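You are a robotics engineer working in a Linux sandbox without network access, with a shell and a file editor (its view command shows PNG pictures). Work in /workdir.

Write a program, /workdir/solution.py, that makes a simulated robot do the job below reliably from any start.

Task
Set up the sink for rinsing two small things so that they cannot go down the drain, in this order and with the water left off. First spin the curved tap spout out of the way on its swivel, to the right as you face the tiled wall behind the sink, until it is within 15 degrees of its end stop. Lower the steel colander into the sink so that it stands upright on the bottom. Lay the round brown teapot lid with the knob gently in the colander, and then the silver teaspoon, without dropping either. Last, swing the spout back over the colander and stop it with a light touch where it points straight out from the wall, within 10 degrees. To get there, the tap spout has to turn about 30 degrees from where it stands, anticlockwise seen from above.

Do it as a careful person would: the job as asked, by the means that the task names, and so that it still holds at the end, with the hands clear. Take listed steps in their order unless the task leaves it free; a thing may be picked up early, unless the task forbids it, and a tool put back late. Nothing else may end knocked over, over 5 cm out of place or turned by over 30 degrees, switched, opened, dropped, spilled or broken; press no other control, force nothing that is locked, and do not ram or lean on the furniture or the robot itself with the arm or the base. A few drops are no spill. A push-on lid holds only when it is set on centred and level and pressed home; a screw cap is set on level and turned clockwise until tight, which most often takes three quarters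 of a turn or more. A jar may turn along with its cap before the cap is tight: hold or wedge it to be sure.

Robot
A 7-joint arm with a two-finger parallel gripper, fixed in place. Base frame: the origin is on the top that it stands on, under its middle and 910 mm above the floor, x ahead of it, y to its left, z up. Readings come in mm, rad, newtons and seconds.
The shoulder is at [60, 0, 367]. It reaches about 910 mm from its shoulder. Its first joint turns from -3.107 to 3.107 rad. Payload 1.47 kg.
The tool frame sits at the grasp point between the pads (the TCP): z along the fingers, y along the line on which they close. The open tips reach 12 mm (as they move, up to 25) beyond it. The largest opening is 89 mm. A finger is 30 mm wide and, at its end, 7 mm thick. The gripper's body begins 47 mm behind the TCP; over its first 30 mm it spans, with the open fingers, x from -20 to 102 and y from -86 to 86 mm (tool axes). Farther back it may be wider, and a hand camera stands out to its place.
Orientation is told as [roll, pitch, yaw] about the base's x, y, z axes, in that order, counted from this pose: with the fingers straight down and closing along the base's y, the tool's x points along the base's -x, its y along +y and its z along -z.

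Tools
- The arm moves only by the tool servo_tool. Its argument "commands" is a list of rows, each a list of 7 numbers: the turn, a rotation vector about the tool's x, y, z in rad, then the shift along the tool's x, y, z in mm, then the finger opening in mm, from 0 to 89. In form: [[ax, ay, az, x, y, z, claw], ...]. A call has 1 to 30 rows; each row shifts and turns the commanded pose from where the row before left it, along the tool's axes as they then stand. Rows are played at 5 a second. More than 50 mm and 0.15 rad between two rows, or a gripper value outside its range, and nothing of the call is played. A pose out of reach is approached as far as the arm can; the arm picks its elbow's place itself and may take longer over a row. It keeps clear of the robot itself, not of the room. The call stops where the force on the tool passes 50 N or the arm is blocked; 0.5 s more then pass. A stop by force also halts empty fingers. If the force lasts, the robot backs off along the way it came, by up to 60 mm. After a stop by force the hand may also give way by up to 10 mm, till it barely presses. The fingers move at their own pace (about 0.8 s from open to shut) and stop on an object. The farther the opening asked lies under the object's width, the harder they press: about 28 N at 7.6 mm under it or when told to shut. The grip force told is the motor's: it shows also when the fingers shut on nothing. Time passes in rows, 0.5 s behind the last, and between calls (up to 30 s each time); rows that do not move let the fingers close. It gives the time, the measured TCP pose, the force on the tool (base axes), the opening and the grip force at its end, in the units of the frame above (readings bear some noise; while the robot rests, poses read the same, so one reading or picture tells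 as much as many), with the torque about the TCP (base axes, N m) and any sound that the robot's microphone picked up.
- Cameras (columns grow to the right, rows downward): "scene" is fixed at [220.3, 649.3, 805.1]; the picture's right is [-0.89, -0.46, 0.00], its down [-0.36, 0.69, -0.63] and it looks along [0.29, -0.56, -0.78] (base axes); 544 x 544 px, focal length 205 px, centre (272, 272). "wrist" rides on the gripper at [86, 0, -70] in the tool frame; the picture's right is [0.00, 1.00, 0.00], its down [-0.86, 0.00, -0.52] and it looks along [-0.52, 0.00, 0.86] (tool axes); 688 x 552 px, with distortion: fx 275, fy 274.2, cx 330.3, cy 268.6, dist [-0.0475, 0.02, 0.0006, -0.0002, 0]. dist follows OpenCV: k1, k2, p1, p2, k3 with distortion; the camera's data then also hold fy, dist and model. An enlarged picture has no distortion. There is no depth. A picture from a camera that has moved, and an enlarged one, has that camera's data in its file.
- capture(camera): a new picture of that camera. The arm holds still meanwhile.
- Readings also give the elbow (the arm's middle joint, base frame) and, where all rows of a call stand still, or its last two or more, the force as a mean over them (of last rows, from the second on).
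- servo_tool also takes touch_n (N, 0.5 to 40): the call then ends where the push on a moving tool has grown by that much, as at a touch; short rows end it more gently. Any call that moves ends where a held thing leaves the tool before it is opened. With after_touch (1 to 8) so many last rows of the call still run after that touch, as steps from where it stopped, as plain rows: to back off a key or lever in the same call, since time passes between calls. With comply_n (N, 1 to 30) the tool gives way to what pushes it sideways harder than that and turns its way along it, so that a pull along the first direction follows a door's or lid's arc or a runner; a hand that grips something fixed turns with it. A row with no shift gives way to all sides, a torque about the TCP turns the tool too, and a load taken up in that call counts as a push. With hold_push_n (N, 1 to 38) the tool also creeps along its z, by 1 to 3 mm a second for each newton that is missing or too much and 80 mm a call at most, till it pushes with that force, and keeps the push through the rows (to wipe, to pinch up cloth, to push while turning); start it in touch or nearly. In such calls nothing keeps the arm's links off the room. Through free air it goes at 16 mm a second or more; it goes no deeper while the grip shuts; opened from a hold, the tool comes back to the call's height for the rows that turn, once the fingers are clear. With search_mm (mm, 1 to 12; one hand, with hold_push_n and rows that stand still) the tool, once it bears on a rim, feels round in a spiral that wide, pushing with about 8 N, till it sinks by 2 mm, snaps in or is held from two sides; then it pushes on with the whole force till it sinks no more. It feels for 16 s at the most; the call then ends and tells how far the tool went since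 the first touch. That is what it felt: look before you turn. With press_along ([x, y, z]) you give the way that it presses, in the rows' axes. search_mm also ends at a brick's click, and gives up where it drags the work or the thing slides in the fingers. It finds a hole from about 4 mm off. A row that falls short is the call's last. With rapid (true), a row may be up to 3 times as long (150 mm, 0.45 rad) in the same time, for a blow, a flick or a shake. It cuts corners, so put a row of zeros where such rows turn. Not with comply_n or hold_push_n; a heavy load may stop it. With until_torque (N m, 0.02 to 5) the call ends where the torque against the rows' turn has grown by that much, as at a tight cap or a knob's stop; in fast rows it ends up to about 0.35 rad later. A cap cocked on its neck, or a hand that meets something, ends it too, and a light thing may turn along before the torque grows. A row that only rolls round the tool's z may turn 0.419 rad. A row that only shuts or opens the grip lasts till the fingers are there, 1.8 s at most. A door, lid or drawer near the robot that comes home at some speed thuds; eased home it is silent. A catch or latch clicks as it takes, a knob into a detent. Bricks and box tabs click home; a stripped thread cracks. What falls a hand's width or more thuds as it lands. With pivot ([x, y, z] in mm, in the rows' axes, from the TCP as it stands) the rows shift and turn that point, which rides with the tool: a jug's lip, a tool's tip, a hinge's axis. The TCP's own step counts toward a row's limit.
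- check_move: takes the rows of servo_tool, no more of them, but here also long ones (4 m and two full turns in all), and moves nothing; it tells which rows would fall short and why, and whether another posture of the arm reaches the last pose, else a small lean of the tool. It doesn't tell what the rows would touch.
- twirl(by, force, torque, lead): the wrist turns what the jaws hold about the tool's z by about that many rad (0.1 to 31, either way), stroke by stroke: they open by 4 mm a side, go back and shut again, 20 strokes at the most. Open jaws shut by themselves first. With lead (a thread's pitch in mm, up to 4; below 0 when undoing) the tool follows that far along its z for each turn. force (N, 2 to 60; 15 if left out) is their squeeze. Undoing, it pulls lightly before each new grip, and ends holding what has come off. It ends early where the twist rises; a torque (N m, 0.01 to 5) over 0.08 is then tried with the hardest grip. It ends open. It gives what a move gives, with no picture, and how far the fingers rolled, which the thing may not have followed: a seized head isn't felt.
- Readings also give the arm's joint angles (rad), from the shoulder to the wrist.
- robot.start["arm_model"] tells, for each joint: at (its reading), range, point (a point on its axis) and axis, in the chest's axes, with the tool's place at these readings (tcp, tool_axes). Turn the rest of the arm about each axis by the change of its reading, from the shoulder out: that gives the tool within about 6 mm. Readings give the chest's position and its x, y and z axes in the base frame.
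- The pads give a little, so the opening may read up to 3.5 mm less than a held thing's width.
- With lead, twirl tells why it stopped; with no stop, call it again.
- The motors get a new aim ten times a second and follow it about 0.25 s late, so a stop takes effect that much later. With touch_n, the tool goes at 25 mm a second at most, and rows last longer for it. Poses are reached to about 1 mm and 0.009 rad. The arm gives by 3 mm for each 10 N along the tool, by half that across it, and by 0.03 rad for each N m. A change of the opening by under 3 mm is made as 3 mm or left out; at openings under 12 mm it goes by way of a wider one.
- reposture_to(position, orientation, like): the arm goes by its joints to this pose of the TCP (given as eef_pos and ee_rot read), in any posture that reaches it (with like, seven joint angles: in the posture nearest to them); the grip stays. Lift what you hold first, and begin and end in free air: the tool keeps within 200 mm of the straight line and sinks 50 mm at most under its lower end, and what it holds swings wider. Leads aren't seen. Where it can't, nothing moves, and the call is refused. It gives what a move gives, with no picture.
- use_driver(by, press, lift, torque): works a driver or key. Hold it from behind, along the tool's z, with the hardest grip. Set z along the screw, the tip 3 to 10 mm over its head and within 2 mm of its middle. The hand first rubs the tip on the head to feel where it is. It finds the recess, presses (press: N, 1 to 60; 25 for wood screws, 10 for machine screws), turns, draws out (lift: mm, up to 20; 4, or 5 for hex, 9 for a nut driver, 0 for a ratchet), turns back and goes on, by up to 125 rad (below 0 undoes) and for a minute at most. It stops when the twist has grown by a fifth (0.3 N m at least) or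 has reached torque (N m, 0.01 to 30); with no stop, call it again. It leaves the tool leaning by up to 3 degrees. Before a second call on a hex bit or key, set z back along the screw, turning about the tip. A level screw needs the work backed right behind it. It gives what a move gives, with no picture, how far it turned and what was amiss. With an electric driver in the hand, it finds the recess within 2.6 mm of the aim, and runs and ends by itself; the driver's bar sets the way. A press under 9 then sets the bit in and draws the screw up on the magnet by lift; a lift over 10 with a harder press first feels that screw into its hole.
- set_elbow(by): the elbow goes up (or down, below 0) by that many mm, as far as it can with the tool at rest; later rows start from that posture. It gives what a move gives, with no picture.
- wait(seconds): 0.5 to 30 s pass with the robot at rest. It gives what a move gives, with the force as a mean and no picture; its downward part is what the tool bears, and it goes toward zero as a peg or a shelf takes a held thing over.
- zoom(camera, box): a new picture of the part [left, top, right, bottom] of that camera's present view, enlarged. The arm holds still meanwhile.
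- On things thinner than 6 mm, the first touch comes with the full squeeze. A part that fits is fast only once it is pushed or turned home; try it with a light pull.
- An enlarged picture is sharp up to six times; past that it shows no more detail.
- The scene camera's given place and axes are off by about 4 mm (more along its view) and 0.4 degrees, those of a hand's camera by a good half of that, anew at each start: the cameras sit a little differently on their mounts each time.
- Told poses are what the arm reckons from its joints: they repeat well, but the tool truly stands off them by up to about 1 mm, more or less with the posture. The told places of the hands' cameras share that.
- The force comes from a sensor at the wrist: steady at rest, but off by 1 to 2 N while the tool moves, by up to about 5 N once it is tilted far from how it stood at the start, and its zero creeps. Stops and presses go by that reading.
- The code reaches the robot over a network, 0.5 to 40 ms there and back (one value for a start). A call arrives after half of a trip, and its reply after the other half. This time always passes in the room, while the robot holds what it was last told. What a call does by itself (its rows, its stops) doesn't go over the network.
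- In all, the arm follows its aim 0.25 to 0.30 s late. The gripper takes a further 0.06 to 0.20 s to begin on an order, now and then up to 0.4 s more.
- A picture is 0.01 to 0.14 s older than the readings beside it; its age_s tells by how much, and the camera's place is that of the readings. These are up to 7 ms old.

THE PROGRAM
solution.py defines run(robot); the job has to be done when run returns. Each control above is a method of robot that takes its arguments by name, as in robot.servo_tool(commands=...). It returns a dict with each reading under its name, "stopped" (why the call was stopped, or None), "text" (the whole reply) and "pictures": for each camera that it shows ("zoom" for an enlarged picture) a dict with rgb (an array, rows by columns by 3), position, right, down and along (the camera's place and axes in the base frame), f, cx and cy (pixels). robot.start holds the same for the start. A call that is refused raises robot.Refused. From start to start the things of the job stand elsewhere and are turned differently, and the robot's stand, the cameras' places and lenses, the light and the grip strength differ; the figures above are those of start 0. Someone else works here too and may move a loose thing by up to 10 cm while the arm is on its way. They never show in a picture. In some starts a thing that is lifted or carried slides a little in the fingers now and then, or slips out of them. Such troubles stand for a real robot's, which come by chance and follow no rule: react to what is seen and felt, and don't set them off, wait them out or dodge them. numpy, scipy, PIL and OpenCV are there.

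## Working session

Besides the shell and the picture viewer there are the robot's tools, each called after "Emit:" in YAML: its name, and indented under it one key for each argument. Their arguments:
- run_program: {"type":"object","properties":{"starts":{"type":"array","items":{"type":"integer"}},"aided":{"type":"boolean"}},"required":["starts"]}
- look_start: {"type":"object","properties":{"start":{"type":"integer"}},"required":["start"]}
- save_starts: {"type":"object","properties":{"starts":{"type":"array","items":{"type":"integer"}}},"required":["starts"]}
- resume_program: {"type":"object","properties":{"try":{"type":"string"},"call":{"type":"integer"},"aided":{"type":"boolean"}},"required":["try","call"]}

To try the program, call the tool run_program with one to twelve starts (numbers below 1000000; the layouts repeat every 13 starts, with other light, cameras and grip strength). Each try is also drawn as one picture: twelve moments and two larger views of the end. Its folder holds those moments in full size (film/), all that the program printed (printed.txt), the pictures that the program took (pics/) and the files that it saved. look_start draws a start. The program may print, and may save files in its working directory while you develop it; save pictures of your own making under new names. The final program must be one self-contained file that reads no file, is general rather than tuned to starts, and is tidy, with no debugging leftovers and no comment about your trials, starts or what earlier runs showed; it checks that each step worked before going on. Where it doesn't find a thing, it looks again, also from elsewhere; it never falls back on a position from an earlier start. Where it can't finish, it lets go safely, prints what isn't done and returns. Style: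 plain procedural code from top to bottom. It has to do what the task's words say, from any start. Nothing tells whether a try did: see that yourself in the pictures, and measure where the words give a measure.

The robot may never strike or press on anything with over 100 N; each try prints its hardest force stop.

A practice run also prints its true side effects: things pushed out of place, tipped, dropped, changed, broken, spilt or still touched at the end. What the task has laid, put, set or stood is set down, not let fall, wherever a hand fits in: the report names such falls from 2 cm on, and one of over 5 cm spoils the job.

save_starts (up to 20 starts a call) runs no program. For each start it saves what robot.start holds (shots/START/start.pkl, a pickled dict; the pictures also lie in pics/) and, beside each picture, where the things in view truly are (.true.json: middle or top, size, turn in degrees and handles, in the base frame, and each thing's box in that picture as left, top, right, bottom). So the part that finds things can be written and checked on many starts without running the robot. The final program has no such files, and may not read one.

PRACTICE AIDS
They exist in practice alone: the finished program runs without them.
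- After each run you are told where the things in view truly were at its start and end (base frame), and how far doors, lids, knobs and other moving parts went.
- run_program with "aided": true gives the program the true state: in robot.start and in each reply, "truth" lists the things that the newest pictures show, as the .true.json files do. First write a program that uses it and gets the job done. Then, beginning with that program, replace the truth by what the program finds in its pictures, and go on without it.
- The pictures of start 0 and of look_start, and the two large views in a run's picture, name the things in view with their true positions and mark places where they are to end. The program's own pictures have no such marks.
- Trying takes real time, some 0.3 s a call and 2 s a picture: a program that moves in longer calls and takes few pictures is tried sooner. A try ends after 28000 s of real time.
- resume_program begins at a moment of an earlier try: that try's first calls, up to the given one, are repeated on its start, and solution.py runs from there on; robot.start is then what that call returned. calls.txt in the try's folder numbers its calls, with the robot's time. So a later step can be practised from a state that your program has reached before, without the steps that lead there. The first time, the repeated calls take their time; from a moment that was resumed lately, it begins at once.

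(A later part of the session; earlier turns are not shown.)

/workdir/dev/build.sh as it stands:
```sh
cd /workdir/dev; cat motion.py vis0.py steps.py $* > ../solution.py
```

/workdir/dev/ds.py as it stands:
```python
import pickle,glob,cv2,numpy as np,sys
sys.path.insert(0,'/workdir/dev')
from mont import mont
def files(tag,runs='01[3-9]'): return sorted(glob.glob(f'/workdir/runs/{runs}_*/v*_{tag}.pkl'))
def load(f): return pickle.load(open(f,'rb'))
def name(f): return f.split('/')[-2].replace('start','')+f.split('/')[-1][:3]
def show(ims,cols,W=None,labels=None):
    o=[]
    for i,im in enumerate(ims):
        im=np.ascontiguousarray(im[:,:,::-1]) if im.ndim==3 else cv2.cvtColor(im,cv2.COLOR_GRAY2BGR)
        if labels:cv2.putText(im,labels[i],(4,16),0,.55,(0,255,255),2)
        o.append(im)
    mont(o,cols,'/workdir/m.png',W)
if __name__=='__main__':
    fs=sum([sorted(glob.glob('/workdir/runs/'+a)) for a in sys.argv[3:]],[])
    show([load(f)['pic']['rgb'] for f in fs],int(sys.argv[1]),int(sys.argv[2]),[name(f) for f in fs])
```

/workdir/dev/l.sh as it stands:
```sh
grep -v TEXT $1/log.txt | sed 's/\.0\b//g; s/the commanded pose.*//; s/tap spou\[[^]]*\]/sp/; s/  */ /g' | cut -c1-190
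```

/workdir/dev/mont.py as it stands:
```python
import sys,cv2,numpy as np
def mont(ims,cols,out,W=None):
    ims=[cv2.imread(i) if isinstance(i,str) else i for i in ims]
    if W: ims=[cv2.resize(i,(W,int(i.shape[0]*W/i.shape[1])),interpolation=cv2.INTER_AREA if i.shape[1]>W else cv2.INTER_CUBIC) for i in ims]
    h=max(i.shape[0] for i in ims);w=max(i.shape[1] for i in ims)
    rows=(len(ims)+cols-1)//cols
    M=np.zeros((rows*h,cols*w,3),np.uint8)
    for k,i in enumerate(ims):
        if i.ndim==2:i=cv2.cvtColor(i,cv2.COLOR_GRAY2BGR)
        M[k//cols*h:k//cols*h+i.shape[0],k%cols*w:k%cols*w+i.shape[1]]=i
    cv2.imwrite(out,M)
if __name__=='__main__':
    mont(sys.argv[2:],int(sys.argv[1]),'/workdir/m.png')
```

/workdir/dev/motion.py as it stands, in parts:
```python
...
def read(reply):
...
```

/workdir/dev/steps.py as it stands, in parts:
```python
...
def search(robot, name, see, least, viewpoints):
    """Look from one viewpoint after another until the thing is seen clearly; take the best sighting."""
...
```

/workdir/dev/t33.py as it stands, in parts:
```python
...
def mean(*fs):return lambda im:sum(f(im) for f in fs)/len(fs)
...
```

Emit:
run_program:
  starts: [520000,611016,702032,793048,884064,975080,390007,481023,572039,663055,754071,845088]

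```text
start 520000: the program ran to its end; ended at 161 s after 107 calls; force stops 0; side effects: none; picture: runs/031_start520000/film.png
truly, at the start (base frame, mm): tap spout middle [464.0, -558.0, 161.0], turned to 25.0 degrees (shut 8.0, open 60.0); colander middle [20.0, -360.0, 63.0], turned 180.0 degrees; sink top [473.0, -405.0, -138.0], turned 180.0 degrees; teapot lid middle [225.0, -430.0, 20.0], turned 180.0 degrees; teaspoon middle [223.0, -259.0, 7.0], turned -99.0 degrees
truly, at the end (base frame, mm): tap spout middle [481.0, -554.0, 161.0], turned to 1.2 degrees (shut 8.0, open 60.0); colander middle [468.0, -404.0, -75.0], turned 179.0 degrees; sink top [473.0, -405.0, -138.0], turned 180.0 degrees; teapot lid middle [487.0, -405.0, -95.0], turned -99.0 degrees; teaspoon middle [437.0, -418.0, -94.0], turned -94.0 degrees; spray cap middle [331.0, -594.0, 100.0], turned 180.0 degrees; small pump spray middle [331.0, -594.0, 52.0], turned 180.0 degrees; cold tap handle middle [423.0, -597.0, 56.0], turned to -0.0 degrees (shut 0.0, open 75.0); red moose mug middle [313.0, -591.0, 35.0], turned 180.0 degrees; soap dispenser middle [192.0, -588.0, 62.0], turned 180.0 degrees; hot tap handle middle [540.0, -596.0, 56.0], turned to 0.0 degrees (shut 0.0, open 75.0); dish soap middle [95.0, -575.0, 113.0], turned -172.0 degrees; cutlery cup middle [705.0, -515.0, 89.0], turned 180.0 degrees
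truly, parts that move: tap spout turns from 8 (shut) to 60 (open) degrees: 25 at the start, -1.5 to 57.1 on the way, 1.2 at the end; cold tap handle turns from 0 (shut) to 75 (open) degrees: -0 at the start, -0 to -0 on the way, -0 at the end; hot tap handle turns from 0 (shut) to 75 (open) degrees: 0 at the start, 0 to 0 on the way, 0 at the end; kettle lid turns from 0 (shut) to 82 (open) degrees: -0 at the start, -0 to -0 on the way, -0 at the end; top drawer slides from 0 (shut) to 595 (open) mm: 0 at the start, 0 to 0 on the way, 0 at the end; soap pump slides from 0 (shut) to 14 (open) mm: -0 at the start, -0 to -0 on the way, -0 at the end; kettle switch turns from 0 (shut) to 14 (open) degrees: 0 at the start, 0 to 0 on the way, 0 at the end
All done.

start 611016: the program ran to its end; ended at 161 s after 105 calls; force stops 0; side effects: none; picture: runs/031_start611016/film.png
truly, at the start (base frame, mm): tap spout middle [464.0, -558.0, 161.0], turned to 25.0 degrees (shut 8.0, open 60.0); colander middle [20.0, -360.0, 63.0], turned 180.0 degrees; sink top [473.0, -405.0, -138.0], turned 180.0 degrees; teapot lid middle [228.0, -378.0, 20.0], turned -1.0 degrees; teaspoon middle [249.0, -231.0, 7.0], turned -109.0 degrees; left crockery cupboard door middle [184.0, -337.0, 759.0], turned to 0.0 degrees (shut 0.0, open 108.0); soap pump middle [192.0, -571.0, 146.0], slid to -0.0 (shut 0.0, open 14.0)
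truly, at the end (base frame, mm): tap spout middle [482.0, -554.0, 161.0], turned to 0.2 degrees (shut 8.0, open 60.0); colander middle [469.0, -405.0, -75.0], turned 179.0 degrees; sink top [473.0, -405.0, -138.0], turned 180.0 degrees; teapot lid middle [487.0, -405.0, -96.0], turned 78.0 degrees; teaspoon middle [450.0, -416.0, -96.0], turned -87.0 degrees; spray cap middle [331.0, -594.0, 100.0], turned 180.0 degrees; small pump spray middle [331.0, -594.0, 52.0], turned 180.0 degrees; cold tap handle middle [423.0, -597.0, 56.0], turned to -0.0 degrees (shut 0.0, open 75.0); red moose mug middle [313.0, -591.0, 35.0], turned 180.0 degrees; soap dispenser middle [192.0, -588.0, 62.0], turned 180.0 degrees; hot tap handle middle [540.0, -596.0, 56.0], turned to 0.0 degrees (shut 0.0, open 75.0); dish soap middle [95.0, -575.0, 113.0], turned -172.0 degrees; cutlery cup middle [705.0, -515.0, 89.0], turned 180.0 degrees
truly, parts that move: tap spout turns from 8 (shut) to 60 (open) degrees: 25 at the start, -3.4 to 56.5 on the way, 0.2 at the end; left crockery cupboard door turns from 0 (shut) to 108 (open) degrees: 0 at the start, 0 to 0 on the way, 0 at the end; soap pump slides from 0 (shut) to 14 (open) mm: -0 at the start, -0 to -0 on the way, -0 at the end; cold tap handle turns from 0 (shut) to 75 (open) degrees: -0 at the start, -0 to -0 on the way, -0 at the end; hot tap handle turns from 0 (shut) to 75 (open) degrees: 0 at the start, 0 to 0 on the way, 0 at the end; top drawer slides from 0 (shut) to 595 (open) mm: 0 at the start, 0 to 0 on the way, 0 at the end; kettle switch turns from 0 (shut) to 14 (open) degrees: 0 at the start, 0 to 0 on the way, 0 at the end
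All done.

start 702032: the program ran to its end; ended at 157 s after 106 calls; force stops 0; side effects: none; picture: runs/031_start702032/film.png
truly, at the start (base frame, mm): tap spout middle [514.0, -558.0, 161.0], turned to 25.0 degrees (shut 8.0, open 60.0); colander middle [70.0, -360.0, 63.0], turned -180.0 degrees; sink top [523.0, -405.0, -138.0], turned -180.0 degrees; teapot lid middle [291.0, -390.0, 20.0], turned 174.0 degrees; teaspoon middle [278.0, -239.0, 7.0], turned 80.0 degrees
truly, at the end (base frame, mm): tap spout middle [532.0, -554.0, 161.0], turned to 0.7 degrees (shut 8.0, open 60.0); colander middle [518.0, -407.0, -75.0], turned 179.0 degrees; sink top [523.0, -405.0, -138.0], turned -180.0 degrees; teapot lid middle [537.0, -407.0, -96.0], turned -106.0 degrees; teaspoon middle [487.0, -421.0, -92.0], turned 89.0 degrees; spray cap middle [381.0, -594.0, 100.0], turned 180.0 degrees; small pump spray middle [381.0, -594.0, 52.0], turned 180.0 degrees; cold tap handle middle [474.0, -597.0, 56.0], turned to -0.0 degrees (shut 0.0, open 75.0); red moose mug middle [363.0, -591.0, 35.0], turned -180.0 degrees; soap dispenser middle [242.0, -588.0, 62.0], turned -180.0 degrees; hot tap handle middle [590.0, -596.0, 56.0], turned to 0.0 degrees (shut 0.0, open 75.0); dish soap middle [145.0, -575.0, 113.0], turned -172.0 degrees; cutlery cup middle [755.0, -515.0, 89.0], turned -180.0 degrees
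truly, parts that move: tap spout turns from 8 (shut) to 60 (open) degrees: 25 at the start, -1.5 to 57.2 on the way, 0.7 at the end; soap pump slides from 0 (shut) to 14 (open) mm: -0 at the start, -0 to -0 on the way, -0 at the end; cold tap handle turns from 0 (shut) to 75 (open) degrees: -0 at the start, -0 to -0 on the way, -0 at the end; hot tap handle turns from 0 (shut) to 75 (open) degrees: 0 at the start, 0 to 0 on the way, 0 at the end; kettle switch turns from 0 (shut) to 14 (open) degrees: 0 at the start, 0 to 0 on the way, 0 at the end; top drawer slides from 0 (shut) to 595 (open) mm: 0 at the start, 0 to 0 on the way, 0 at the end
All done.

start 793048: the program ran to its end; ended at 172 s after 115 calls; force stops 0; side effects: none; picture: runs/031_start793048/film.png
truly, at the start (base frame, mm): tap spout middle [464.0, -558.0, 161.0], turned to 25.0 degrees (shut 8.0, open 60.0); colander middle [20.0, -360.0, 63.0], turned -180.0 degrees; sink top [473.0, -405.0, -138.0], turned -180.0 degrees; teapot lid middle [243.0, -452.0, 20.0], turned -173.0 degrees; teaspoon middle [385.0, -209.0, 7.0], turned 9.0 degrees; soap pump middle [192.0, -571.0, 146.0], slid to -0.0 (shut 0.0, open 14.0); spray cap middle [331.0, -594.0, 100.0], turned 180.0 degrees; dish soap middle [95.0, -575.0, 113.0], turned -172.0 degrees; left crockery cupboard door middle [184.0, -337.0, 759.0], turned to 0.0 degrees (shut 0.0, open 108.0); soap dispenser middle [192.0, -588.0, 62.0], turned -180.0 degrees; small pump spray middle [331.0, -594.0, 52.0], turned 180.0 degrees; dish brush middle [-10.0, -185.0, 20.0], turned -174.0 degrees
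truly, at the end (base frame, mm): tap spout middle [482.0, -554.0, 161.0], turned to -0.3 degrees (shut 8.0, open 60.0); colander middle [469.0, -405.0, -75.0], turned -180.0 degrees; sink top [473.0, -405.0, -138.0], turned -180.0 degrees; teapot lid middle [489.0, -405.0, -96.0], turned -92.0 degrees; teaspoon middle [438.0, -422.0, -92.0], turned 92.0 degrees; spray cap middle [331.0, -594.0, 100.0], turned 180.0 degrees; small pump spray middle [331.0, -594.0, 52.0], turned 180.0 degrees; cold tap handle middle [424.0, -597.0, 56.0], turned to -0.0 degrees (shut 0.0, open 75.0); red moose mug middle [313.0, -591.0, 35.0], turned -180.0 degrees; soap dispenser middle [192.0, -588.0, 62.0], turned -180.0 degrees; hot tap handle middle [540.0, -596.0, 56.0], turned to 0.0 degrees (shut 0.0, open 75.0); dish soap middle [95.0, -575.0, 113.0], turned -172.0 degrees; cutlery cup middle [705.0, -515.0, 89.0], turned -180.0 degrees
truly, parts that move: tap spout turns from 8 (shut) to 60 (open) degrees: 25 at the start, -2.3 to 56.1 on the way, -0.3 at the end; soap pump slides from 0 (shut) to 14 (open) mm: -0 at the start, -0 to -0 on the way, -0 at the end; left crockery cupboard door turns from 0 (shut) to 108 (open) degrees: 0 at the start, 0 to 0 on the way, 0 at the end; cold tap handle turns from 0 (shut) to 75 (open) degrees: -0 at the start, -0 to -0 on the way, -0 at the end; hot tap handle turns from 0 (shut) to 75 (open) degrees: 0 at the start, 0 to 0 on the way, 0 at the end; top drawer slides from 0 (shut) to 595 (open) mm: 0 at the start, 0 to 0 on the way, 0 at the end; kettle switch turns from 0 (shut) to 14 (open) degrees: 0 at the start, 0 to 0 on the way, 0 at the end
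All done.

start 884064: the program ran to its end; ended at 235 s after 158 calls; force stops 0; side effects: none; picture: runs/031_start884064/film.png
truly, at the start (base frame, mm): tap spout middle [464.0, -558.0, 161.0], turned to 25.0 degrees (shut 8.0, open 60.0); colander middle [20.0, -360.0, 63.0], turned 180.0 degrees; sink top [473.0, -405.0, -138.0], turned 180.0 degrees; teapot lid middle [242.0, -471.0, 20.0], turned -167.0 degrees; teaspoon middle [238.0, -252.0, 7.0], turned 117.0 degrees; soap pump middle [192.0, -571.0, 146.0], slid to -0.0 (shut 0.0, open 14.0); dish brush middle [-10.0, -185.0, 20.0], turned -174.0 degrees; left crockery cupboard door middle [184.0, -337.0, 759.0], turned to 0.0 degrees (shut 0.0, open 108.0); dish soap middle [95.0, -575.0, 113.0], turned -172.0 degrees; spray cap middle [331.0, -594.0, 100.0], turned 180.0 degrees
truly, at the end (base frame, mm): tap spout middle [482.0, -554.0, 161.0], turned to -0.0 degrees (shut 8.0, open 60.0); colander middle [471.0, -405.0, -75.0], turned 179.0 degrees; sink top [473.0, -405.0, -138.0], turned 180.0 degrees; teapot lid middle [491.0, -407.0, -96.0], turned -88.0 degrees; teaspoon middle [441.0, -420.0, -93.0], turned 91.0 degrees; spray cap middle [331.0, -594.0, 100.0], turned 180.0 degrees; small pump spray middle [331.0, -594.0, 52.0], turned 180.0 degrees; cold tap handle middle [423.0, -597.0, 56.0], turned to -0.0 degrees (shut 0.0, open 75.0); red moose mug middle [313.0, -591.0, 35.0], turned 180.0 degrees; soap dispenser middle [192.0, -588.0, 62.0], turned 180.0 degrees; hot tap handle middle [540.0, -596.0, 56.0], turned to 0.0 degrees (shut 0.0, open 75.0); dish soap middle [95.0, -575.0, 113.0], turned -172.0 degrees; cutlery cup middle [705.0, -515.0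, 89.0], turned 180.0 degrees
truly, parts that move: tap spout turns from 8 (shut) to 60 (open) degrees: 25 at the start, -3.1 to 57.2 on the way, -0 at the end; soap pump slides from 0 (shut) to 14 (open) mm: -0 at the start, -0 to -0 on the way, -0 at the end; left crockery cupboard door turns from 0 (shut) to 108 (open) degrees: 0 at the start, 0 to 0 on the way, 0 at the end; cold tap handle turns from 0 (shut) to 75 (open) degrees: -0 at the start, -0 to -0 on the way, -0 at the end; hot tap handle turns from 0 (shut) to 75 (open) degrees: 0 at the start, 0 to 0 on the way, 0 at the end; kettle lid turns from 0 (shut) to 82 (open) degrees: -0 at the start, -0 to -0 on the way, -0 at the end; kettle switch turns from 0 (shut) to 14 (open) degrees: 0 at the start, 0 to 0 on the way, 0 at the end; top drawer slides from 0 (shut) to 595 (open) mm: 0 at the start, 0 to 0 on the way, 0 at the end
Trying again, as the colander is no longer where it was seen.
Trying again, as the colander is no longer where it was seen.
Trying again, as the colander is no longer where it was seen.
Trying again, as the colander is no longer where it was seen.
All done.

start 975080: the program ran to its end; ended at 177 s after 120 calls; force stops 0; side effects: none; picture: runs/031_start975080/film.png
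truly, at the start (base frame, mm): tap spout middle [464.0, -558.0, 161.0], turned to 25.0 degrees (shut 8.0, open 60.0); colander middle [20.0, -360.0, 63.0], turned -180.0 degrees; sink top [473.0, -405.0, -138.0], turned -180.0 degrees; teapot lid middle [231.0, -455.0, 20.0], turned -1.0 degrees; teaspoon middle [220.0, -230.0, 7.0], turned -90.0 degrees
truly, at the end (base frame, mm): tap spout middle [481.0, -554.0, 161.0], turned to 1.3 degrees (shut 8.0, open 60.0); colander middle [468.0, -406.0, -75.0], turned 179.0 degrees; sink top [473.0, -405.0, -138.0], turned -180.0 degrees; teapot lid middle [487.0, -406.0, -96.0], turned 78.0 degrees; teaspoon middle [445.0, -420.0, -97.0], turned -88.0 degrees; spray cap middle [331.0, -594.0, 100.0], turned 180.0 degrees; small pump spray middle [331.0, -594.0, 52.0], turned 180.0 degrees; cold tap handle middle [424.0, -597.0, 56.0], turned to -0.0 degrees (shut 0.0, open 75.0); red moose mug middle [313.0, -591.0, 35.0], turned -180.0 degrees; soap dispenser middle [192.0, -588.0, 62.0], turned -180.0 degrees; hot tap handle middle [540.0, -596.0, 56.0], turned to 0.0 degrees (shut 0.0, open 75.0); dish soap middle [95.0, -575.0, 113.0], turned -172.0 degrees; cutlery cup middle [705.0, -515.0, 89.0], turned -180.0 degrees
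truly, parts that move: tap spout turns from 8 (shut) to 60 (open) degrees: 25 at the start, -1.6 to 57.4 on the way, 1.3 at the end; cold tap handle turns from 0 (shut) to 75 (open) degrees: -0 at the start, -0 to -0 on the way, -0 at the end; hot tap handle turns from 0 (shut) to 75 (open) degrees: 0 at the start, 0 to 0 on the way, 0 at the end; soap pump slides from 0 (shut) to 14 (open) mm: -0 at the start, -0 to -0 on the way, -0 at the end; kettle lid turns from 0 (shut) to 82 (open) degrees: -0 at the start, -0 to -0 on the way, -0 at the end; top drawer slides from 0 (shut) to 595 (open) mm: 0 at the start, 0 to 0 on the way, 0 at the end; kettle switch turns from 0 (shut) to 14 (open) degrees: 0 at the start, 0 to 0 on the way, 0 at the end
Trying again, as the lid is no longer where it was seen.
All done.

start 390007: the program ran to its end; ended at 165 s after 107 calls; force stops 0; side effects: none; picture: runs/031_start390007/film.png
truly, at the start (base frame, mm): tap spout middle [464.0, -558.0, 161.0], turned to 25.0 degrees (shut 8.0, open 60.0); colander middle [20.0, -360.0, 63.0], turned -180.0 degrees; sink top [473.0, -405.0, -138.0], turned -180.0 degrees; teapot lid middle [225.0, -430.0, 20.0], turned -180.0 degrees; teaspoon middle [229.0, -232.0, 7.0], turned 83.0 degrees
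truly, at the end (base frame, mm): tap spout middle [482.0, -554.0, 161.0], turned to 0.6 degrees (shut 8.0, open 60.0); colander middle [467.0, -404.0, -75.0], turned 179.0 degrees; sink top [473.0, -405.0, -138.0], turned -180.0 degrees; teapot lid middle [485.0, -404.0, -95.0], turned -100.0 degrees; teaspoon middle [436.0, -420.0, -93.0], turned 89.0 degrees; spray cap middle [331.0, -594.0, 100.0], turned 180.0 degrees; small pump spray middle [331.0, -594.0, 52.0], turned 180.0 degrees; cold tap handle middle [424.0, -597.0, 56.0], turned to -0.0 degrees (shut 0.0, open 75.0); red moose mug middle [313.0, -591.0, 35.0], turned -180.0 degrees; soap dispenser middle [192.0, -588.0, 62.0], turned -180.0 degrees; hot tap handle middle [540.0, -596.0, 56.0], turned to 0.0 degrees (shut 0.0, open 75.0); dish soap middle [95.0, -575.0, 113.0], turned -172.0 degrees; cutlery cup middle [705.0, -515.0, 89.0], turned -180.0 degrees
truly, parts that move: tap spout turns from 8 (shut) to 60 (open) degrees: 25 at the start, -2.2 to 57.1 on the way, 0.6 at the end; cold tap handle turns from 0 (shut) to 75 (open) degrees: -0 at the start, -0 to -0 on the way, -0 at the end; hot tap handle turns from 0 (shut) to 75 (open) degrees: 0 at the start, 0 to 0 on the way, 0 at the end; soap pump slides from 0 (shut) to 14 (open) mm: -0 at the start, -0 to -0 on the way, -0 at the end; kettle lid turns from 0 (shut) to 82 (open) degrees: -0 at the start, -0 to -0 on the way, -0 at the end; top drawer slides from 0 (shut) to 595 (open) mm: 0 at the start, 0 to 0 on the way, 0 at the end; kettle switch turns from 0 (shut) to 14 (open) degrees: 0 at the start, 0 to 0 on the way, 0 at the end
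All done.

start 481023: the program ran to its end; ended at 166 s after 109 calls; force stops 0; side effects: none; picture: runs/031_start481023/film.png
truly, at the start (base frame, mm): tap spout middle [464.0, -558.0, 161.0], turned to 25.0 degrees (shut 8.0, open 60.0); colander middle [20.0, -360.0, 63.0], turned 180.0 degrees; sink top [473.0, -405.0, -138.0], turned 180.0 degrees; teapot lid middle [238.0, -443.0, 20.0], turned -106.0 degrees; teaspoon middle [319.0, -184.0, 7.0], turned 0.0 degrees
truly, at the end (base frame, mm): tap spout middle [481.0, -554.0, 161.0], turned to 0.7 degrees (shut 8.0, open 60.0); colander middle [468.0, -406.0, -75.0], turned 179.0 degrees; sink top [473.0, -405.0, -138.0], turned 180.0 degrees; teapot lid middle [487.0, -406.0, -95.0], turned -22.0 degrees; teaspoon middle [435.0, -423.0, -93.0], turned 90.0 degrees; spray cap middle [331.0, -594.0, 100.0], turned 180.0 degrees; small pump spray middle [331.0, -594.0, 52.0], turned 180.0 degrees; cold tap handle middle [423.0, -597.0, 56.0], turned to -0.0 degrees (shut 0.0, open 75.0); soap pump middle [192.0, -571.0, 146.0], slid to -0.0 (shut 0.0, open 14.0); red moose mug middle [313.0, -591.0, 35.0], turned 180.0 degrees; soap dispenser middle [192.0, -588.0, 62.0], turned 180.0 degrees; hot tap handle middle [540.0, -596.0, 56.0], turned to 0.0 degrees (shut 0.0, open 75.0); dish soap middle [95.0, -575.0, 113.0], turned -172.0 degrees; cutlery cup middle [705.0, -515.0, 89.0], turned 180.0 degrees
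truly, parts that move: tap spout turns from 8 (shut) to 60 (open) degrees: 25 at the start, -2.4 to 57.3 on the way, 0.7 at the end; cold tap handle turns from 0 (shut) to 75 (open) degrees: -0 at the start, -0 to -0 on the way, -0 at the end; hot tap handle turns from 0 (shut) to 75 (open) degrees: 0 at the start, 0 to 0 on the way, 0 at the end; soap pump slides from 0 (shut) to 14 (open) mm: -0 at the start, -0 to -0 on the way, -0 at the end; kettle switch turns from 0 (shut) to 14 (open) degrees: 0 at the start, 0 to 0 on the way, 0 at the end
All done.

start 572039: the program ran to its end; ended at 165 s after 107 calls; force stops 0; side effects: none; picture: runs/031_start572039/film.png
truly, at the start (base frame, mm): tap spout middle [464.0, -558.0, 161.0], turned to 25.0 degrees (shut 8.0, open 60.0); colander middle [20.0, -360.0, 63.0], turned -180.0 degrees; sink top [473.0, -405.0, -138.0], turned -180.0 degrees; teapot lid middle [225.0, -430.0, 20.0], turned -180.0 degrees; teaspoon middle [223.0, -259.0, 7.0], turned -99.0 degrees
truly, at the end (base frame, mm): tap spout middle [481.0, -554.0, 161.0], turned to 2.0 degrees (shut 8.0, open 60.0); colander middle [466.0, -405.0, -75.0], turned 178.0 degrees; sink top [473.0, -405.0, -138.0], turned -180.0 degrees; teapot lid middle [485.0, -405.0, -96.0], turned -100.0 degrees; teaspoon middle [457.0, -409.0, -99.0], turned -90.0 degrees; spray cap middle [331.0, -594.0, 100.0], turned 180.0 degrees; small pump spray middle [331.0, -594.0, 52.0], turned 180.0 degrees; cold tap handle middle [424.0, -597.0, 56.0], turned to -0.0 degrees (shut 0.0, open 75.0); red moose mug middle [313.0, -591.0, 35.0], turned -180.0 degrees; soap dispenser middle [192.0, -588.0, 62.0], turned -180.0 degrees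; hot tap handle middle [540.0, -596.0, 56.0], turned to 0.0 degrees (shut 0.0, open 75.0); dish soap middle [95.0, -575.0, 113.0], turned -172.0 degrees; cutlery cup middle [705.0, -515.0, 89.0], turned -180.0 degrees
truly, parts that move: tap spout turns from 8 (shut) to 60 (open) degrees: 25 at the start, -0.7 to 58.2 on the way, 2 at the end; cold tap handle turns from 0 (shut) to 75 (open) degrees: -0 at the start, -0 to -0 on the way, -0 at the end; hot tap handle turns from 0 (shut) to 75 (open) degrees: 0 at the start, 0 to 0 on the way, 0 at the end; kettle lid turns from 0 (shut) to 82 (open) degrees: -0 at the start, -0 to -0 on the way, -0 at the end; top drawer slides from 0 (shut) to 595 (open) mm: 0 at the start, 0 to 0 on the way, 0 at the end; soap pump slides from 0 (shut) to 14 (open) mm: -0 at the start, -0 to -0 on the way, -0 at the end; kettle switch turns from 0 (shut) to 14 (open) degrees: 0 at the start, 0 to 0 on the way, 0 at the end
All done.

start 663055: the program ran to its end; ended at 168 s after 108 calls; force stops 0; side effects: none; picture: runs/031_start663055/film.png
truly, at the start (base frame, mm): tap spout middle [464.0, -558.0, 161.0], turned to 25.0 degrees (shut 8.0, open 60.0); colander middle [20.0, -360.0, 63.0], turned -180.0 degrees; sink top [473.0, -405.0, -138.0], turned -180.0 degrees; teapot lid middle [228.0, -378.0, 20.0], turned -1.0 degrees; teaspoon middle [249.0, -231.0, 7.0], turned -109.0 degrees
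truly, at the end (base frame, mm): tap spout middle [480.0, -554.0, 161.0], turned to 2.2 degrees (shut 8.0, open 60.0); colander middle [467.0, -403.0, -75.0], turned 177.0 degrees; sink top [473.0, -405.0, -138.0], turned -180.0 degrees; teapot lid middle [487.0, -403.0, -96.0], turned 79.0 degrees; teaspoon middle [456.0, -407.0, -99.0], turned -94.0 degrees; spray cap middle [331.0, -594.0, 100.0], turned 180.0 degrees; small pump spray middle [331.0, -594.0, 52.0], turned 180.0 degrees; cold tap handle middle [424.0, -597.0, 56.0], turned to -0.0 degrees (shut 0.0, open 75.0); soap pump middle [192.0, -571.0, 146.0], slid to -0.0 (shut 0.0, open 14.0); red moose mug middle [313.0, -591.0, 35.0], turned -180.0 degrees; soap dispenser middle [192.0, -588.0, 62.0], turned -180.0 degrees; hot tap handle middle [540.0, -596.0, 56.0], turned to 0.0 degrees (shut 0.0, open 75.0); dish soap middle [95.0, -575.0, 113.0], turned -172.0 degrees; cutlery cup middle [705.0, -515.0, 89.0], turned -180.0 degrees
truly, parts that move: tap spout turns from 8 (shut) to 60 (open) degrees: 25 at the start, -0.1 to 57.9 on the way, 2.2 at the end; cold tap handle turns from 0 (shut) to 75 (open) degrees: -0 at the start, -0 to -0 on the way, -0 at the end; hot tap handle turns from 0 (shut) to 75 (open) degrees: 0 at the start, 0 to 0 on the way, 0 at the end; kettle lid turns from 0 (shut) to 82 (open) degrees: -0 at the start, -0 to -0 on the way, -0 at the end; kettle switch turns from 0 (shut) to 14 (open) degrees: 0 at the start, 0 to 0 on the way, 0 at the end; soap pump slides from 0 (shut) to 14 (open) mm: -0 at the start, -0 to -0 on the way, -0 at the end; top drawer slides from 0 (shut) to 595 (open) mm: 0 at the start, 0 to 0 on the way, 0 at the end
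All done.

start 754071: the program ran to its end; ended at 160 s after 107 calls; force stops 0; side effects: none; picture: runs/031_start754071/film.png
truly, at the start (base frame, mm): tap spout middle [514.0, -558.0, 161.0], turned to 25.0 degrees (shut 8.0, open 60.0); colander middle [70.0, -360.0, 63.0], turned -180.0 degrees; sink top [523.0, -405.0, -138.0], turned -180.0 degrees; teapot lid middle [291.0, -390.0, 20.0], turned 174.0 degrees; teaspoon middle [278.0, -239.0, 7.0], turned 80.0 degrees
truly, at the end (base frame, mm): tap spout middle [532.0, -554.0, 161.0], turned to -0.5 degrees (shut 8.0, open 60.0); colander middle [519.0, -404.0, -75.0], turned 178.0 degrees; sink top [523.0, -405.0, -138.0], turned -180.0 degrees; teapot lid middle [537.0, -405.0, -96.0], turned -106.0 degrees; teaspoon middle [488.0, -421.0, -93.0], turned 93.0 degrees; spray cap middle [381.0, -594.0, 100.0], turned 180.0 degrees; small pump spray middle [381.0, -594.0, 52.0], turned 180.0 degrees; cold tap handle middle [474.0, -597.0, 56.0], turned to -0.0 degrees (shut 0.0, open 75.0); red moose mug middle [363.0, -591.0, 35.0], turned -180.0 degrees; soap dispenser middle [242.0, -588.0, 62.0], turned -180.0 degrees; hot tap handle middle [590.0, -596.0, 56.0], turned to 0.0 degrees (shut 0.0, open 75.0); dish soap middle [145.0, -575.0, 113.0], turned -172.0 degrees; cutlery cup middle [755.0, -515.0, 89.0], turned -180.0 degrees
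truly, parts that move: tap spout turns from 8 (shut) to 60 (open) degrees: 25 at the start, -3.8 to 56.7 on the way, -0.5 at the end; soap pump slides from 0 (shut) to 14 (open) mm: -0 at the start, -0 to -0 on the way, -0 at the end; cold tap handle turns from 0 (shut) to 75 (open) degrees: -0 at the start, -0 to -0 on the way, -0 at the end; hot tap handle turns from 0 (shut) to 75 (open) degrees: 0 at the start, 0 to 0 on the way, 0 at the end; kettle switch turns from 0 (shut) to 14 (open) degrees: 0 at the start, 0 to 0 on the way, 0 at the end; top drawer slides from 0 (shut) to 595 (open) mm: 0 at the start, 0 to 0 on the way, 0 at the end
All done.

start 845088: the program ran to its end; ended at 166 s after 110 calls; force stops 0; side effects: none; picture: runs/031_start845088/film.png
truly, at the start (base frame, mm): tap spout middle [464.0, -558.0, 161.0], turned to 25.0 degrees (shut 8.0, open 60.0); colander middle [20.0, -360.0, 63.0], turned -180.0 degrees; sink top [473.0, -405.0, -138.0], turned -180.0 degrees; teapot lid middle [238.0, -443.0, 20.0], turned -106.0 degrees; teaspoon middle [319.0, -184.0, 7.0], turned 0.0 degrees
truly, at the end (base frame, mm): tap spout middle [480.0, -554.0, 161.0], turned to 2.3 degrees (shut 8.0, open 60.0); colander middle [467.0, -405.0, -75.0], turned 178.0 degrees; sink top [473.0, -405.0, -138.0], turned -180.0 degrees; teapot lid middle [487.0, -405.0, -96.0], turned -25.0 degrees; teaspoon middle [435.0, -419.0, -93.0], turned 88.0 degrees; spray cap middle [331.0, -594.0, 100.0], turned 180.0 degrees; small pump spray middle [331.0, -594.0, 52.0], turned 180.0 degrees; cold tap handle middle [424.0, -597.0, 56.0], turned to -0.0 degrees (shut 0.0, open 75.0); red moose mug middle [313.0, -591.0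, 35.0], turned -180.0 degrees; soap dispenser middle [192.0, -588.0, 62.0], turned -180.0 degrees; hot tap handle middle [540.0, -596.0, 56.0], turned to 0.0 degrees (shut 0.0, open 75.0); dish soap middle [95.0, -575.0, 113.0], turned -172.0 degrees; cutlery cup middle [705.0, -515.0, 89.0], turned -180.0 degrees
truly, parts that move: tap spout turns from 8 (shut) to 60 (open) degrees: 25 at the start, -0.2 to 58.5 on the way, 2.3 at the end; cold tap handle turns from 0 (shut) to 75 (open) degrees: -0 at the start, -0 to -0 on the way, -0 at the end; hot tap handle turns from 0 (shut) to 75 (open) degrees: 0 at the start, 0 to 0 on the way, 0 at the end; soap pump slides from 0 (shut) to 14 (open) mm: -0 at the start, -0 to -0 on the way, -0 at the end; kettle lid turns from 0 (shut) to 82 (open) degrees: -0 at the start, -0 to -0 on the way, -0 at the end; kettle switch turns from 0 (shut) to 14 (open) degrees: 0 at the start, 0 to 0 on the way, 0 at the end; top drawer slides from 0 (shut) to 595 (open) mm: 0 at the start, 0 to 0 on the way, 0 at the end
All done.
```

```bash
cd /workdir/dev && python3 - <<'E'
from mont import mont
import glob,cv2
P=sorted(glob.glob('/workdir/runs/031_start884064/pics/*_wrist.png'))
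print([p.split('/')[-1][:3] for p in P])
mont([P[i] for i in (6,7,9,10,12,13,18,19)],4,'/workdir/m.png',400)
E
cat /workdir/runs/031_start884064/pics/$(ls /workdir/runs/031_start884064/pics | grep wrist.json | sed -n 8p) | tr -d ' \n'; echo; cat env2.py
```

```text
['000', '010', '012', '015', '025', '027', '031', '037', '042', '047', '053', '058', '063', '069', '074', '079', '085', '090', '094', '100', '121', '123', '125', '131', '148', '150', '154', '157', '176', '180', '189']
{"position":[194.1,-314.0,244.1],"right":[-0.669,-0.6601,0.3416],"down":[-0.4747,0.7331,0.4871],"along":[-0.5719,0.1637,-0.8038],"f":275.0,"cx":330.3,"cy":268.6,"fy":274.2,"dist":[-0.0475,0.02,0.0006,-0.0002,0],"model":"radial","age_s":0.051}
from env import *
def ANY(f):
    d=load(f)
    if 'sink' in d and np.ndim(d.get('offset'))==1 and int(f.split('/')[-2][:3])>=15:
        arm['camera offset']=d['offset'];sink.update(d['sink']);return d,V(d)
    run=os.path.dirname(f);off,(s,m,y)=load(run+'/off4.pkl');arm['camera offset']=off;sink.update(middle=m,yaw=y);return d,V(d)
```

View /workdir/m.png

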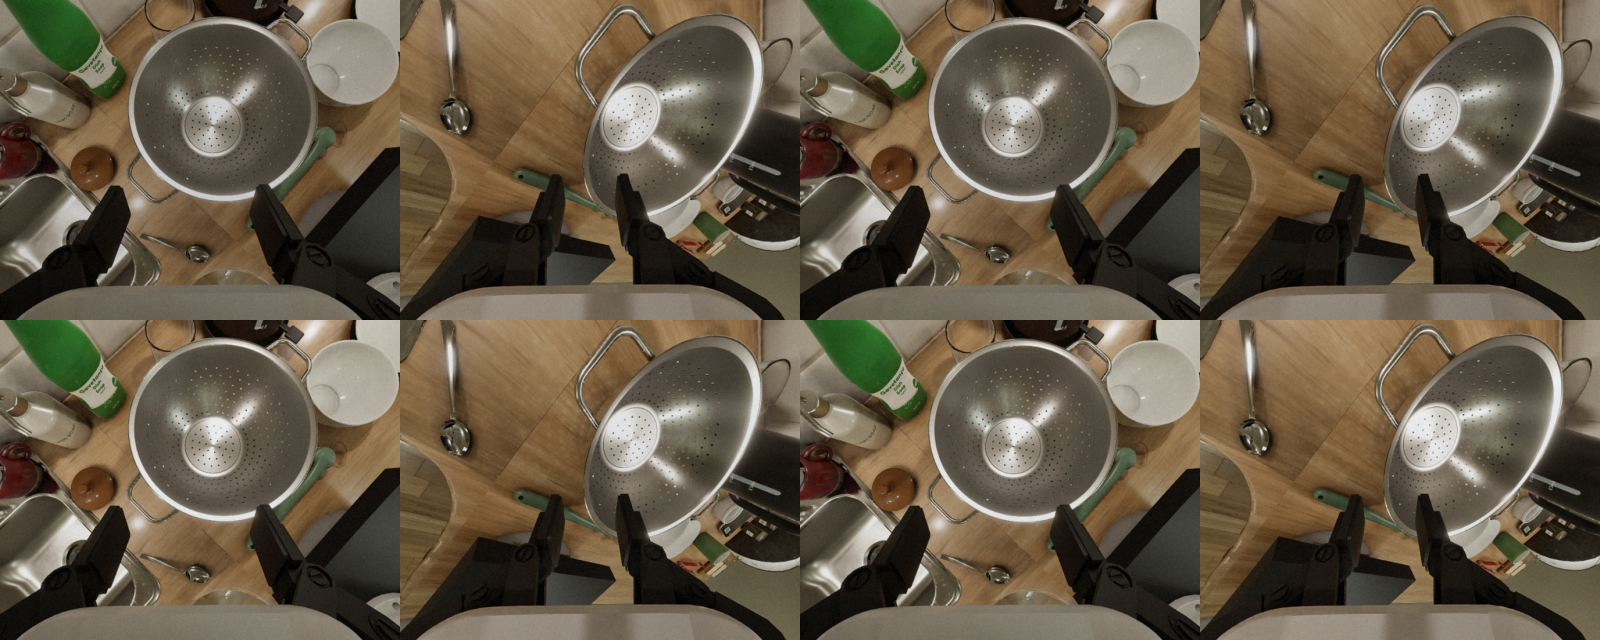

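```bash
cd /workdir && cp solution.py dev/final_v1.py && sh dev/build.sh hook.py
```

```text
(no output)
```

Emit:
run_program:
  starts: [884064]
  aided: true

```text
start 884064: the program ran to its end; ended at 139 s after 101 calls; force stops 0; side effects: none; picture: runs/032_start884064/film.png
truly, at the start (base frame, mm): tap spout middle [464.0, -558.0, 161.0], turned to 25.0 degrees (shut 8.0, open 60.0); colander middle [20.0, -360.0, 63.0], turned 180.0 degrees; sink top [473.0, -405.0, -138.0], turned 180.0 degrees; teapot lid middle [242.0, -471.0, 20.0], turned -167.0 degrees; teaspoon middle [238.0, -252.0, 7.0], turned 117.0 degrees; soap pump middle [192.0, -571.0, 146.0], slid to -0.0 (shut 0.0, open 14.0); dish brush middle [-10.0, -185.0, 20.0], turned -174.0 degrees; left crockery cupboard door middle [184.0, -337.0, 759.0], turned to 0.0 degrees (shut 0.0, open 108.0); dish soap middle [95.0, -575.0, 113.0], turned -172.0 degrees; spray cap middle [331.0, -594.0, 100.0], turned 180.0 degrees
truly, at the end (base frame, mm): tap spout middle [447.0, -572.0, 161.0], turned to 55.5 degrees (shut 8.0, open 60.0); colander middle [20.0, -360.0, 63.0], turned 180.0 degrees; sink top [473.0, -405.0, -138.0], turned 180.0 degrees; teaspoon middle [238.0, -252.0, 7.0], turned 117.0 degrees; dish brush middle [-10.0, -185.0, 20.0], turned -174.0 degrees; soap pump middle [192.0, -571.0, 146.0], slid to -0.0 (shut 0.0, open 14.0); dish soap middle [95.0, -575.0, 113.0], turned -172.0 degrees; tumbler middle [-50.0, -530.0, 46.0], turned 180.0 degrees; soap dispenser middle [192.0, -588.0, 62.0], turned 180.0 degrees; cereal bowl middle [-210.0, -265.0, 34.0], turned 180.0 degrees; spray cap middle [331.0, -594.0, 100.0], turned 180.0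 degrees; top drawer middle [-132.0, -210.0, -137.0], slid to 0.0 (shut 0.0, open 595.0); small pump spray middle [331.0, -594.0, 52.0], turned 180.0 degrees; red moose mug middle [313.0, -591.0, 35.0], turned 180.0 degrees; kettle lid middle [-237.0, -507.0, 215.0], turned to -0.0 degrees (shut 0.0, open 82.0); kettle middle [-262.0, -494.0, 114.0], turned 155.0 degrees
truly, parts that move: tap spout turns from 8 (shut) to 60 (open) degrees: 25 at the start, 25 to 56.7 on the way, 55.5 at the end; soap pump slides from 0 (shut) to 14 (open) mm: -0 at the start, -0 to -0 on the way, -0 at the end; left crockery cupboard door turns from 0 (shut) to 108 (open) degrees: 0 at the start, 0 to 0 on the way, 0 at the end; cold tap handle turns from 0 (shut) to 75 (open) degrees: -0 at the start, -0 to -0 on the way, -0 at the end; hot tap handle turns from 0 (shut) to 75 (open) degrees: 0 at the start, 0 to 0 on the way, 0 at the end; kettle lid turns from 0 (shut) to 82 (open) degrees: -0 at the start, -0 to -0 on the way, -0 at the end; kettle switch turns from 0 (shut) to 14 (open) degrees: 0 at the start, 0 to 0 on the way, 0 at the end; top drawer slides from 0 (shut) to 595 (open) mm: 0 at the start, 0 to 0 on the way, 0 at the end
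Trying again, as the colander is no longer where it was seen.
Trying again, as the colander is no longer where it was seen.
Trying again, as the colander is no longer where it was seen.
Trying again, as the colander is no longer where it was seen.
Trying again, as the colander is no longer where it was seen.
Trying again, as the colander is no longer where it was seen.
Not done: lowering the colander into the sink, laying the teapot lid in the colander, laying the teaspoon in the colander, swinging the spout back.
```

```bash
cd /workdir && sh dev/l.sh runs/032_start884064 | grep -E "SEE|SNAP" | cut -c1-150 | head -60; cat dev/env.py; cd dev; python3 -c "
from ds import *
print(load(glob.glob('/workdir/runs/032_start884064/v06*')[0])['offset'])"
```

```text
7 SNAP 1 sink spout 25/ ander[20, -360, 63] 180/0 t lid[242, -471, 20] -167/0 spoon[238, -252, 7] 117/0
 SEE see_sink 0.89 [477.1, -408.4, 0] 0.5
9 SNAP 2 sink-search spout 25/ ander[20, -360, 63] 180/0 t lid[242, -471, 20] -167/0 spoon[238, -252, 7] 117/0
 SEE see_sink 0.94 [473.5, -409, 0] -0.5
11 SNAP 3 aside-search spout 25/ ander[20, -360, 63] 180/0 t lid[242, -471, 20] -167/0 spoon[238, -252, 7] 117/0
 SEE see_spout 0.59 [482.5, -596.8, 0] 24.5
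19 SNAP 4 aside-search spout 55.5/ ander[20, -360, 63] 180/0 t lid[242, -471, 20] -167/0 spoon[238, -252, 7] 117/0
 SEE see_spout 0.7 [482.5, -596.8, 0] 54.5
21 SNAP 5 colander-colander spout 55.5/ ander[20, -360, 63] 180/0 t lid[242, -471, 20] -167/0 spoon[238, -252, 7] 117/0
 SEE see_colander 0.24 [458.5, -361.7, -138] -56.5
24 SNAP 6 colander-search spout 55.5/ ander[20, -360, 63] 180/0 t lid[242, -471, 20] -167/0 spoon[238, -252, 7] 117/0
 SEE see_colander 0.86 [21.1, -361.9, 0] 1.5
29 SNAP 7 colander-confirm spout 55.5/ ander[20, -360, 63] 180/0 t lid[242, -471, 20] -167/0 spoon[238, -252, 7] 117/0
 SEE see_colander 0.56 [28.5, -357.7, 0] 1.5
30 SNAP 8 recover spout 55.5/ ander[20, -360, 63] 180/0 t lid[242, -471, 20] -167/0 spoon[238, -252, 7] 117/0
34 SNAP 9 colander-colander spout 55.5/ ander[20, -360, 63] 180/0 t lid[242, -471, 20] -167/0 spoon[238, -252, 7] 117/0
 SEE see_colander 0.25 [458.7, -362, -138] -56.5
38 SNAP 10 colander-search spout 55.5/ ander[20, -360, 63] 180/0 t lid[242, -471, 20] -167/0 spoon[238, -252, 7] 117/0
 SEE see_colander 0.88 [21.4, -362.1, 0] 1.5
43 SNAP 11 colander-confirm spout 55.5/ ander[20, -360, 63] 180/0 t lid[242, -471, 20] -167/0 spoon[238, -252, 7] 117/0
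 SEE see_colander 0.56 [28.4, -357.8, 0] -0.5
44 SNAP 12 recover spout 55.5/ ander[20, -360, 63] 180/0 t lid[242, -471, 20] -167/0 spoon[238, -252, 7] 117/0
49 SNAP 13 colander-colander spout 55.5/ ander[20, -360, 63] 180/0 t lid[242, -471, 20] -167/0 spoon[238, -252, 7] 117/0
 SEE see_colander 0.25 [458.6, -362.1, -138] -54.5
52 SNAP 14 colander-search spout 55.5/ ander[20, -360, 63] 180/0 t lid[242, -471, 20] -167/0 spoon[238, -252, 7] 117/0
 SEE see_colander 0.88 [21.1, -361.8, 0] 1.5
57 SNAP 15 colander-confirm spout 55.5/ ander[20, -360, 63] 180/0 t lid[242, -471, 20] -167/0 spoon[238, -252, 7] 117/0
 SEE see_colander 0.56 [28.3, -358, 0] 1.5
58 SNAP 16 recover spout 55.5/ ander[20, -360, 63] 180/0 t lid[242, -471, 20] -167/0 spoon[238, -252, 7] 117/0
62 SNAP 17 colander-colander spout 55.5/ ander[20, -360, 63] 180/0 t lid[242, -471, 20] -167/0 spoon[238, -252, 7] 117/0
 SEE see_colander 0.24 [384.2, -452.4, -138] 27.5
66 SNAP 18 colander-search spout 55.5/ ander[20, -360, 63] 180/0 t lid[242, -471, 20] -167/0 spoon[238, -252, 7] 117/0
 SEE see_colander 0.87 [21.3, -361.6, 0] 1.5
71 SNAP 19 colander-confirm spout 55.5/ ander[20, -360, 63] 180/0 t lid[242, -471, 20] -167/0 spoon[238, -252, 7] 117/0
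 SEE see_colander 0.56 [28.3, -358.1, 0] -0.5
72 SNAP 20 recover spout 55.5/ ander[20, -360, 63] 180/0 t lid[242, -471, 20] -167/0 spoon[238, -252, 7] 117/0
76 SNAP 21 colander-colander spout 55.5/ ander[20, -360, 63] 180/0 t lid[242, -471, 20] -167/0 spoon[238, -252, 7] 117/0
 SEE see_colander 0.24 [452.5, -446.3, -138] 47.5
80 SNAP 22 colander-search spout 55.5/ ander[20, -360, 63] 180/0 t lid[242, -471, 20] -167/0 spoon[238, -252, 7] 117/0
 SEE see_colander 0.87 [21.5, -362.1, 0] 1.5
85 SNAP 23 colander-confirm spout 55.5/ ander[20, -360, 63] 180/0 t lid[242, -471, 20] -167/0 spoon[238, -252, 7] 117/0
 SEE see_colander 0.54 [29.2, -357.6, 0] -2.5
86 SNAP 24 recover spout 55.5/ ander[20, -360, 63] 180/0 t lid[242, -471, 20] -167/0 spoon[238, -252, 7] 117/0
90 SNAP 25 colander-colander spout 55.5/ ander[20, -360, 63] 180/0 t lid[242, -471, 20] -167/0 spoon[238, -252, 7] 117/0
 SEE see_colander 0.25 [451.5, -362, -138] -52.5
94 SNAP 26 colander-search spout 55.5/ ander[20, -360, 63] 180/0 t lid[242, -471, 20] -167/0 spoon[238, -252, 7] 117/0
 SEE see_colander 0.86 [21.3, -362, 0] 1.5
99 SNAP 27 colander-confirm spout 55.5/ ander[20, -360, 63] 180/0 t lid[242, -471, 20] -167/0 spoon[238, -252, 7] 117/0
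 SEE see_colander 0.57 [28.3, -357.8, 0] -0.5
100 SNAP 28 recover spout 55.5/ ander[20, -360, 63] 180/0 t lid[242, -471, 20] -167/0 spoon[238, -252, 7] 117/0
import sys,os,time;sys.path.insert(0,'/workdir/dev')
from ds import *
exec(open('/workdir/dev/motion.py').read())
exec(open('/workdir/dev/vis0.py').read())
np.set_printoptions(precision=1,suppress=True,linewidth=170)
def u8(a): return np.clip(a,0,255).astype(np.uint8)
class Fake:
    def __init__(s,d):s.d=d
    def capture(s,camera):return {'pictures':{'wrist':s.d['pic']}}
def V(d):
    arm.update(axes=d['R'],place=d['p']);return picture(Fake(d))
def VC(f):
    run=os.path.dirname(f);fn=run+'/off4.pkl'
    if not os.path.exists(fn):
        d=load(sorted(glob.glob(run+'/v*.pkl'))[0]);arm['camera offset']=np.zeros(3);calibrate_camera(V(d))
        pickle.dump((arm['camera offset'],see_sink(V(load((sorted(glob.glob(run+'/v*_insink.pkl'))+sorted(glob.glob(run+'/v02*.pkl')))[0])),np.array([430,-380,0.]))),open(fn,'wb'))
    off,(s,m,y)=load(fn);arm['camera offset']=off;sink.update(middle=m,yaw=y)
    d=load(f);return d,V(d)
def report(tag,o,t0=None):
    o=np.array(o,float);print(f'{tag:14s} n={len(o)} score {o[:,0].min():.2f}/{o[:,0].mean():.2f}/{o[:,0].max():.2f} err',o[:,1:].mean(0),o[:,1:].std(0),np.abs(o[:,1:]).max(0),'' if t0 is None else f'{(time.time()-t0)/len(o):.1f}s',flush=True)
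[-0.25  1.5   1.75]
```

```bash
cd /workdir/dev && cat > t38.py <<'E'
import glob,re,numpy as np,json
np.set_printoptions(precision=1,suppress=True,linewidth=170)
key={'colander':'ander','lid':'t lid','spoon':'spoon'}
D={k:[] for k in key}
for r in sorted(glob.glob('/workdir/runs/0[23][0-9]_*')):
    try:L=open(r+'/log.txt').read().split('\n')
    except:continue
    last={};seen=set()
    for i,l in enumerate(L):
        m=re.search(r'SNAP \d+ (colander|lid|spoon)-(search|confirm)',l)
        if not m or 'SEE' not in L[i+1]:continue
        k=m[1];t=re.search(key[k]+r'(\[[^]]*\])',l);s=re.search(r'SEE \w+ (\S+) (\[[^]]*\])',L[i+1])
        if not t:continue
        t=np.array(json.loads(t[1]))[:2];p=np.array(json.loads(s[2]))[:2];sc=float(s[1])
        if m[2]=='search':last[k]=(t,p,sc)
        elif k in last and np.abs(last[k][0]-t).max()<2 and (k,tuple(t)) not in seen:
            seen.add((k,tuple(t)));D[k].append((np.linalg.norm(p-last[k][1]),*(last[k][1]-t),*(p-t),last[k][2]*100,sc*100,r.split('/')[-1]))
for k,v in D.items():
    v.sort(reverse=True);a=np.array([x[:-1] for x in v]);print(k,len(v),'mean',a.mean(0),'sd',a.std(0),'min scores',a[:,-2:].min(0))
    for x in v[:5]:print('   ',np.array(x[:-1]),x[-1])
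E
python3 t38.py
```

```text
colander 41 mean [ 2.2  0.1 -0.5  1.8  0.1 76.2 65.5] sd [ 1.4  1.1  1.2  1.7  1.5 12.8  6.5] min scores [38. 51.]
    [ 8.5  1.1 -1.9  8.5  2.3 86.  56. ] 032_start884064
    [ 5.1 -0.9 -1.3  2.2  2.7 38.  72. ] 020_start130
    [ 3.8 -0.8  0.6  3.   0.7 82.  68. ] 027_start201
    [ 3.6 -1.9  0.   0.8  2.4 66.  74. ] 028_start211
    [ 3.5  0.3 -2.1  3.6 -0.9 93.  67. ] 027_start207
lid 28 mean [ 2.3  0.3 -0.6 -0.1  1.5 92.3 86.9] sd [0.8 1.5 1.  1.1 1.2 5.4 3.7] min scores [70. 79.]
    [ 3.5  0.7  0.3  0.3  3.8 95.  89. ] 026_start157
    [ 3.5 -1.1 -0.8 -1.4  2.7 94.  89. ] 027_start211
    [ 3.3  0.3  0.6  0.3  3.9 94.  88. ] 026_start157
    [ 3.2 -0.7 -0.7 -1.1  2.5 94.  88. ] 028_start211
    [ 3.2  0.4  0.5  0.2  3.7 93.  89. ] 026_start157
spoon 25 mean [ 1.4  0.1 -1.1  0.8 -0.4 85.6 81.8] sd [1.  1.4 1.4 1.5 1.5 2.8 7.8] min scores [81. 64.]
    [ 3.8  0.  -2.6 -1.   1.1 85.  83. ] 027_start207
    [ 3.  -1.1 -0.4  1.8  0.5 86.  75. ] 028_start209
    [ 2.7 -0.3  1.1  2.3  1.9 82.  66. ] 026_start157
    [ 2.6  0.6  0.6  3.   1.5 85.  73. ] 027_start204
    [ 2.3  0.8  0.   3.1  0.4 81.  75. ] 027_start205
```

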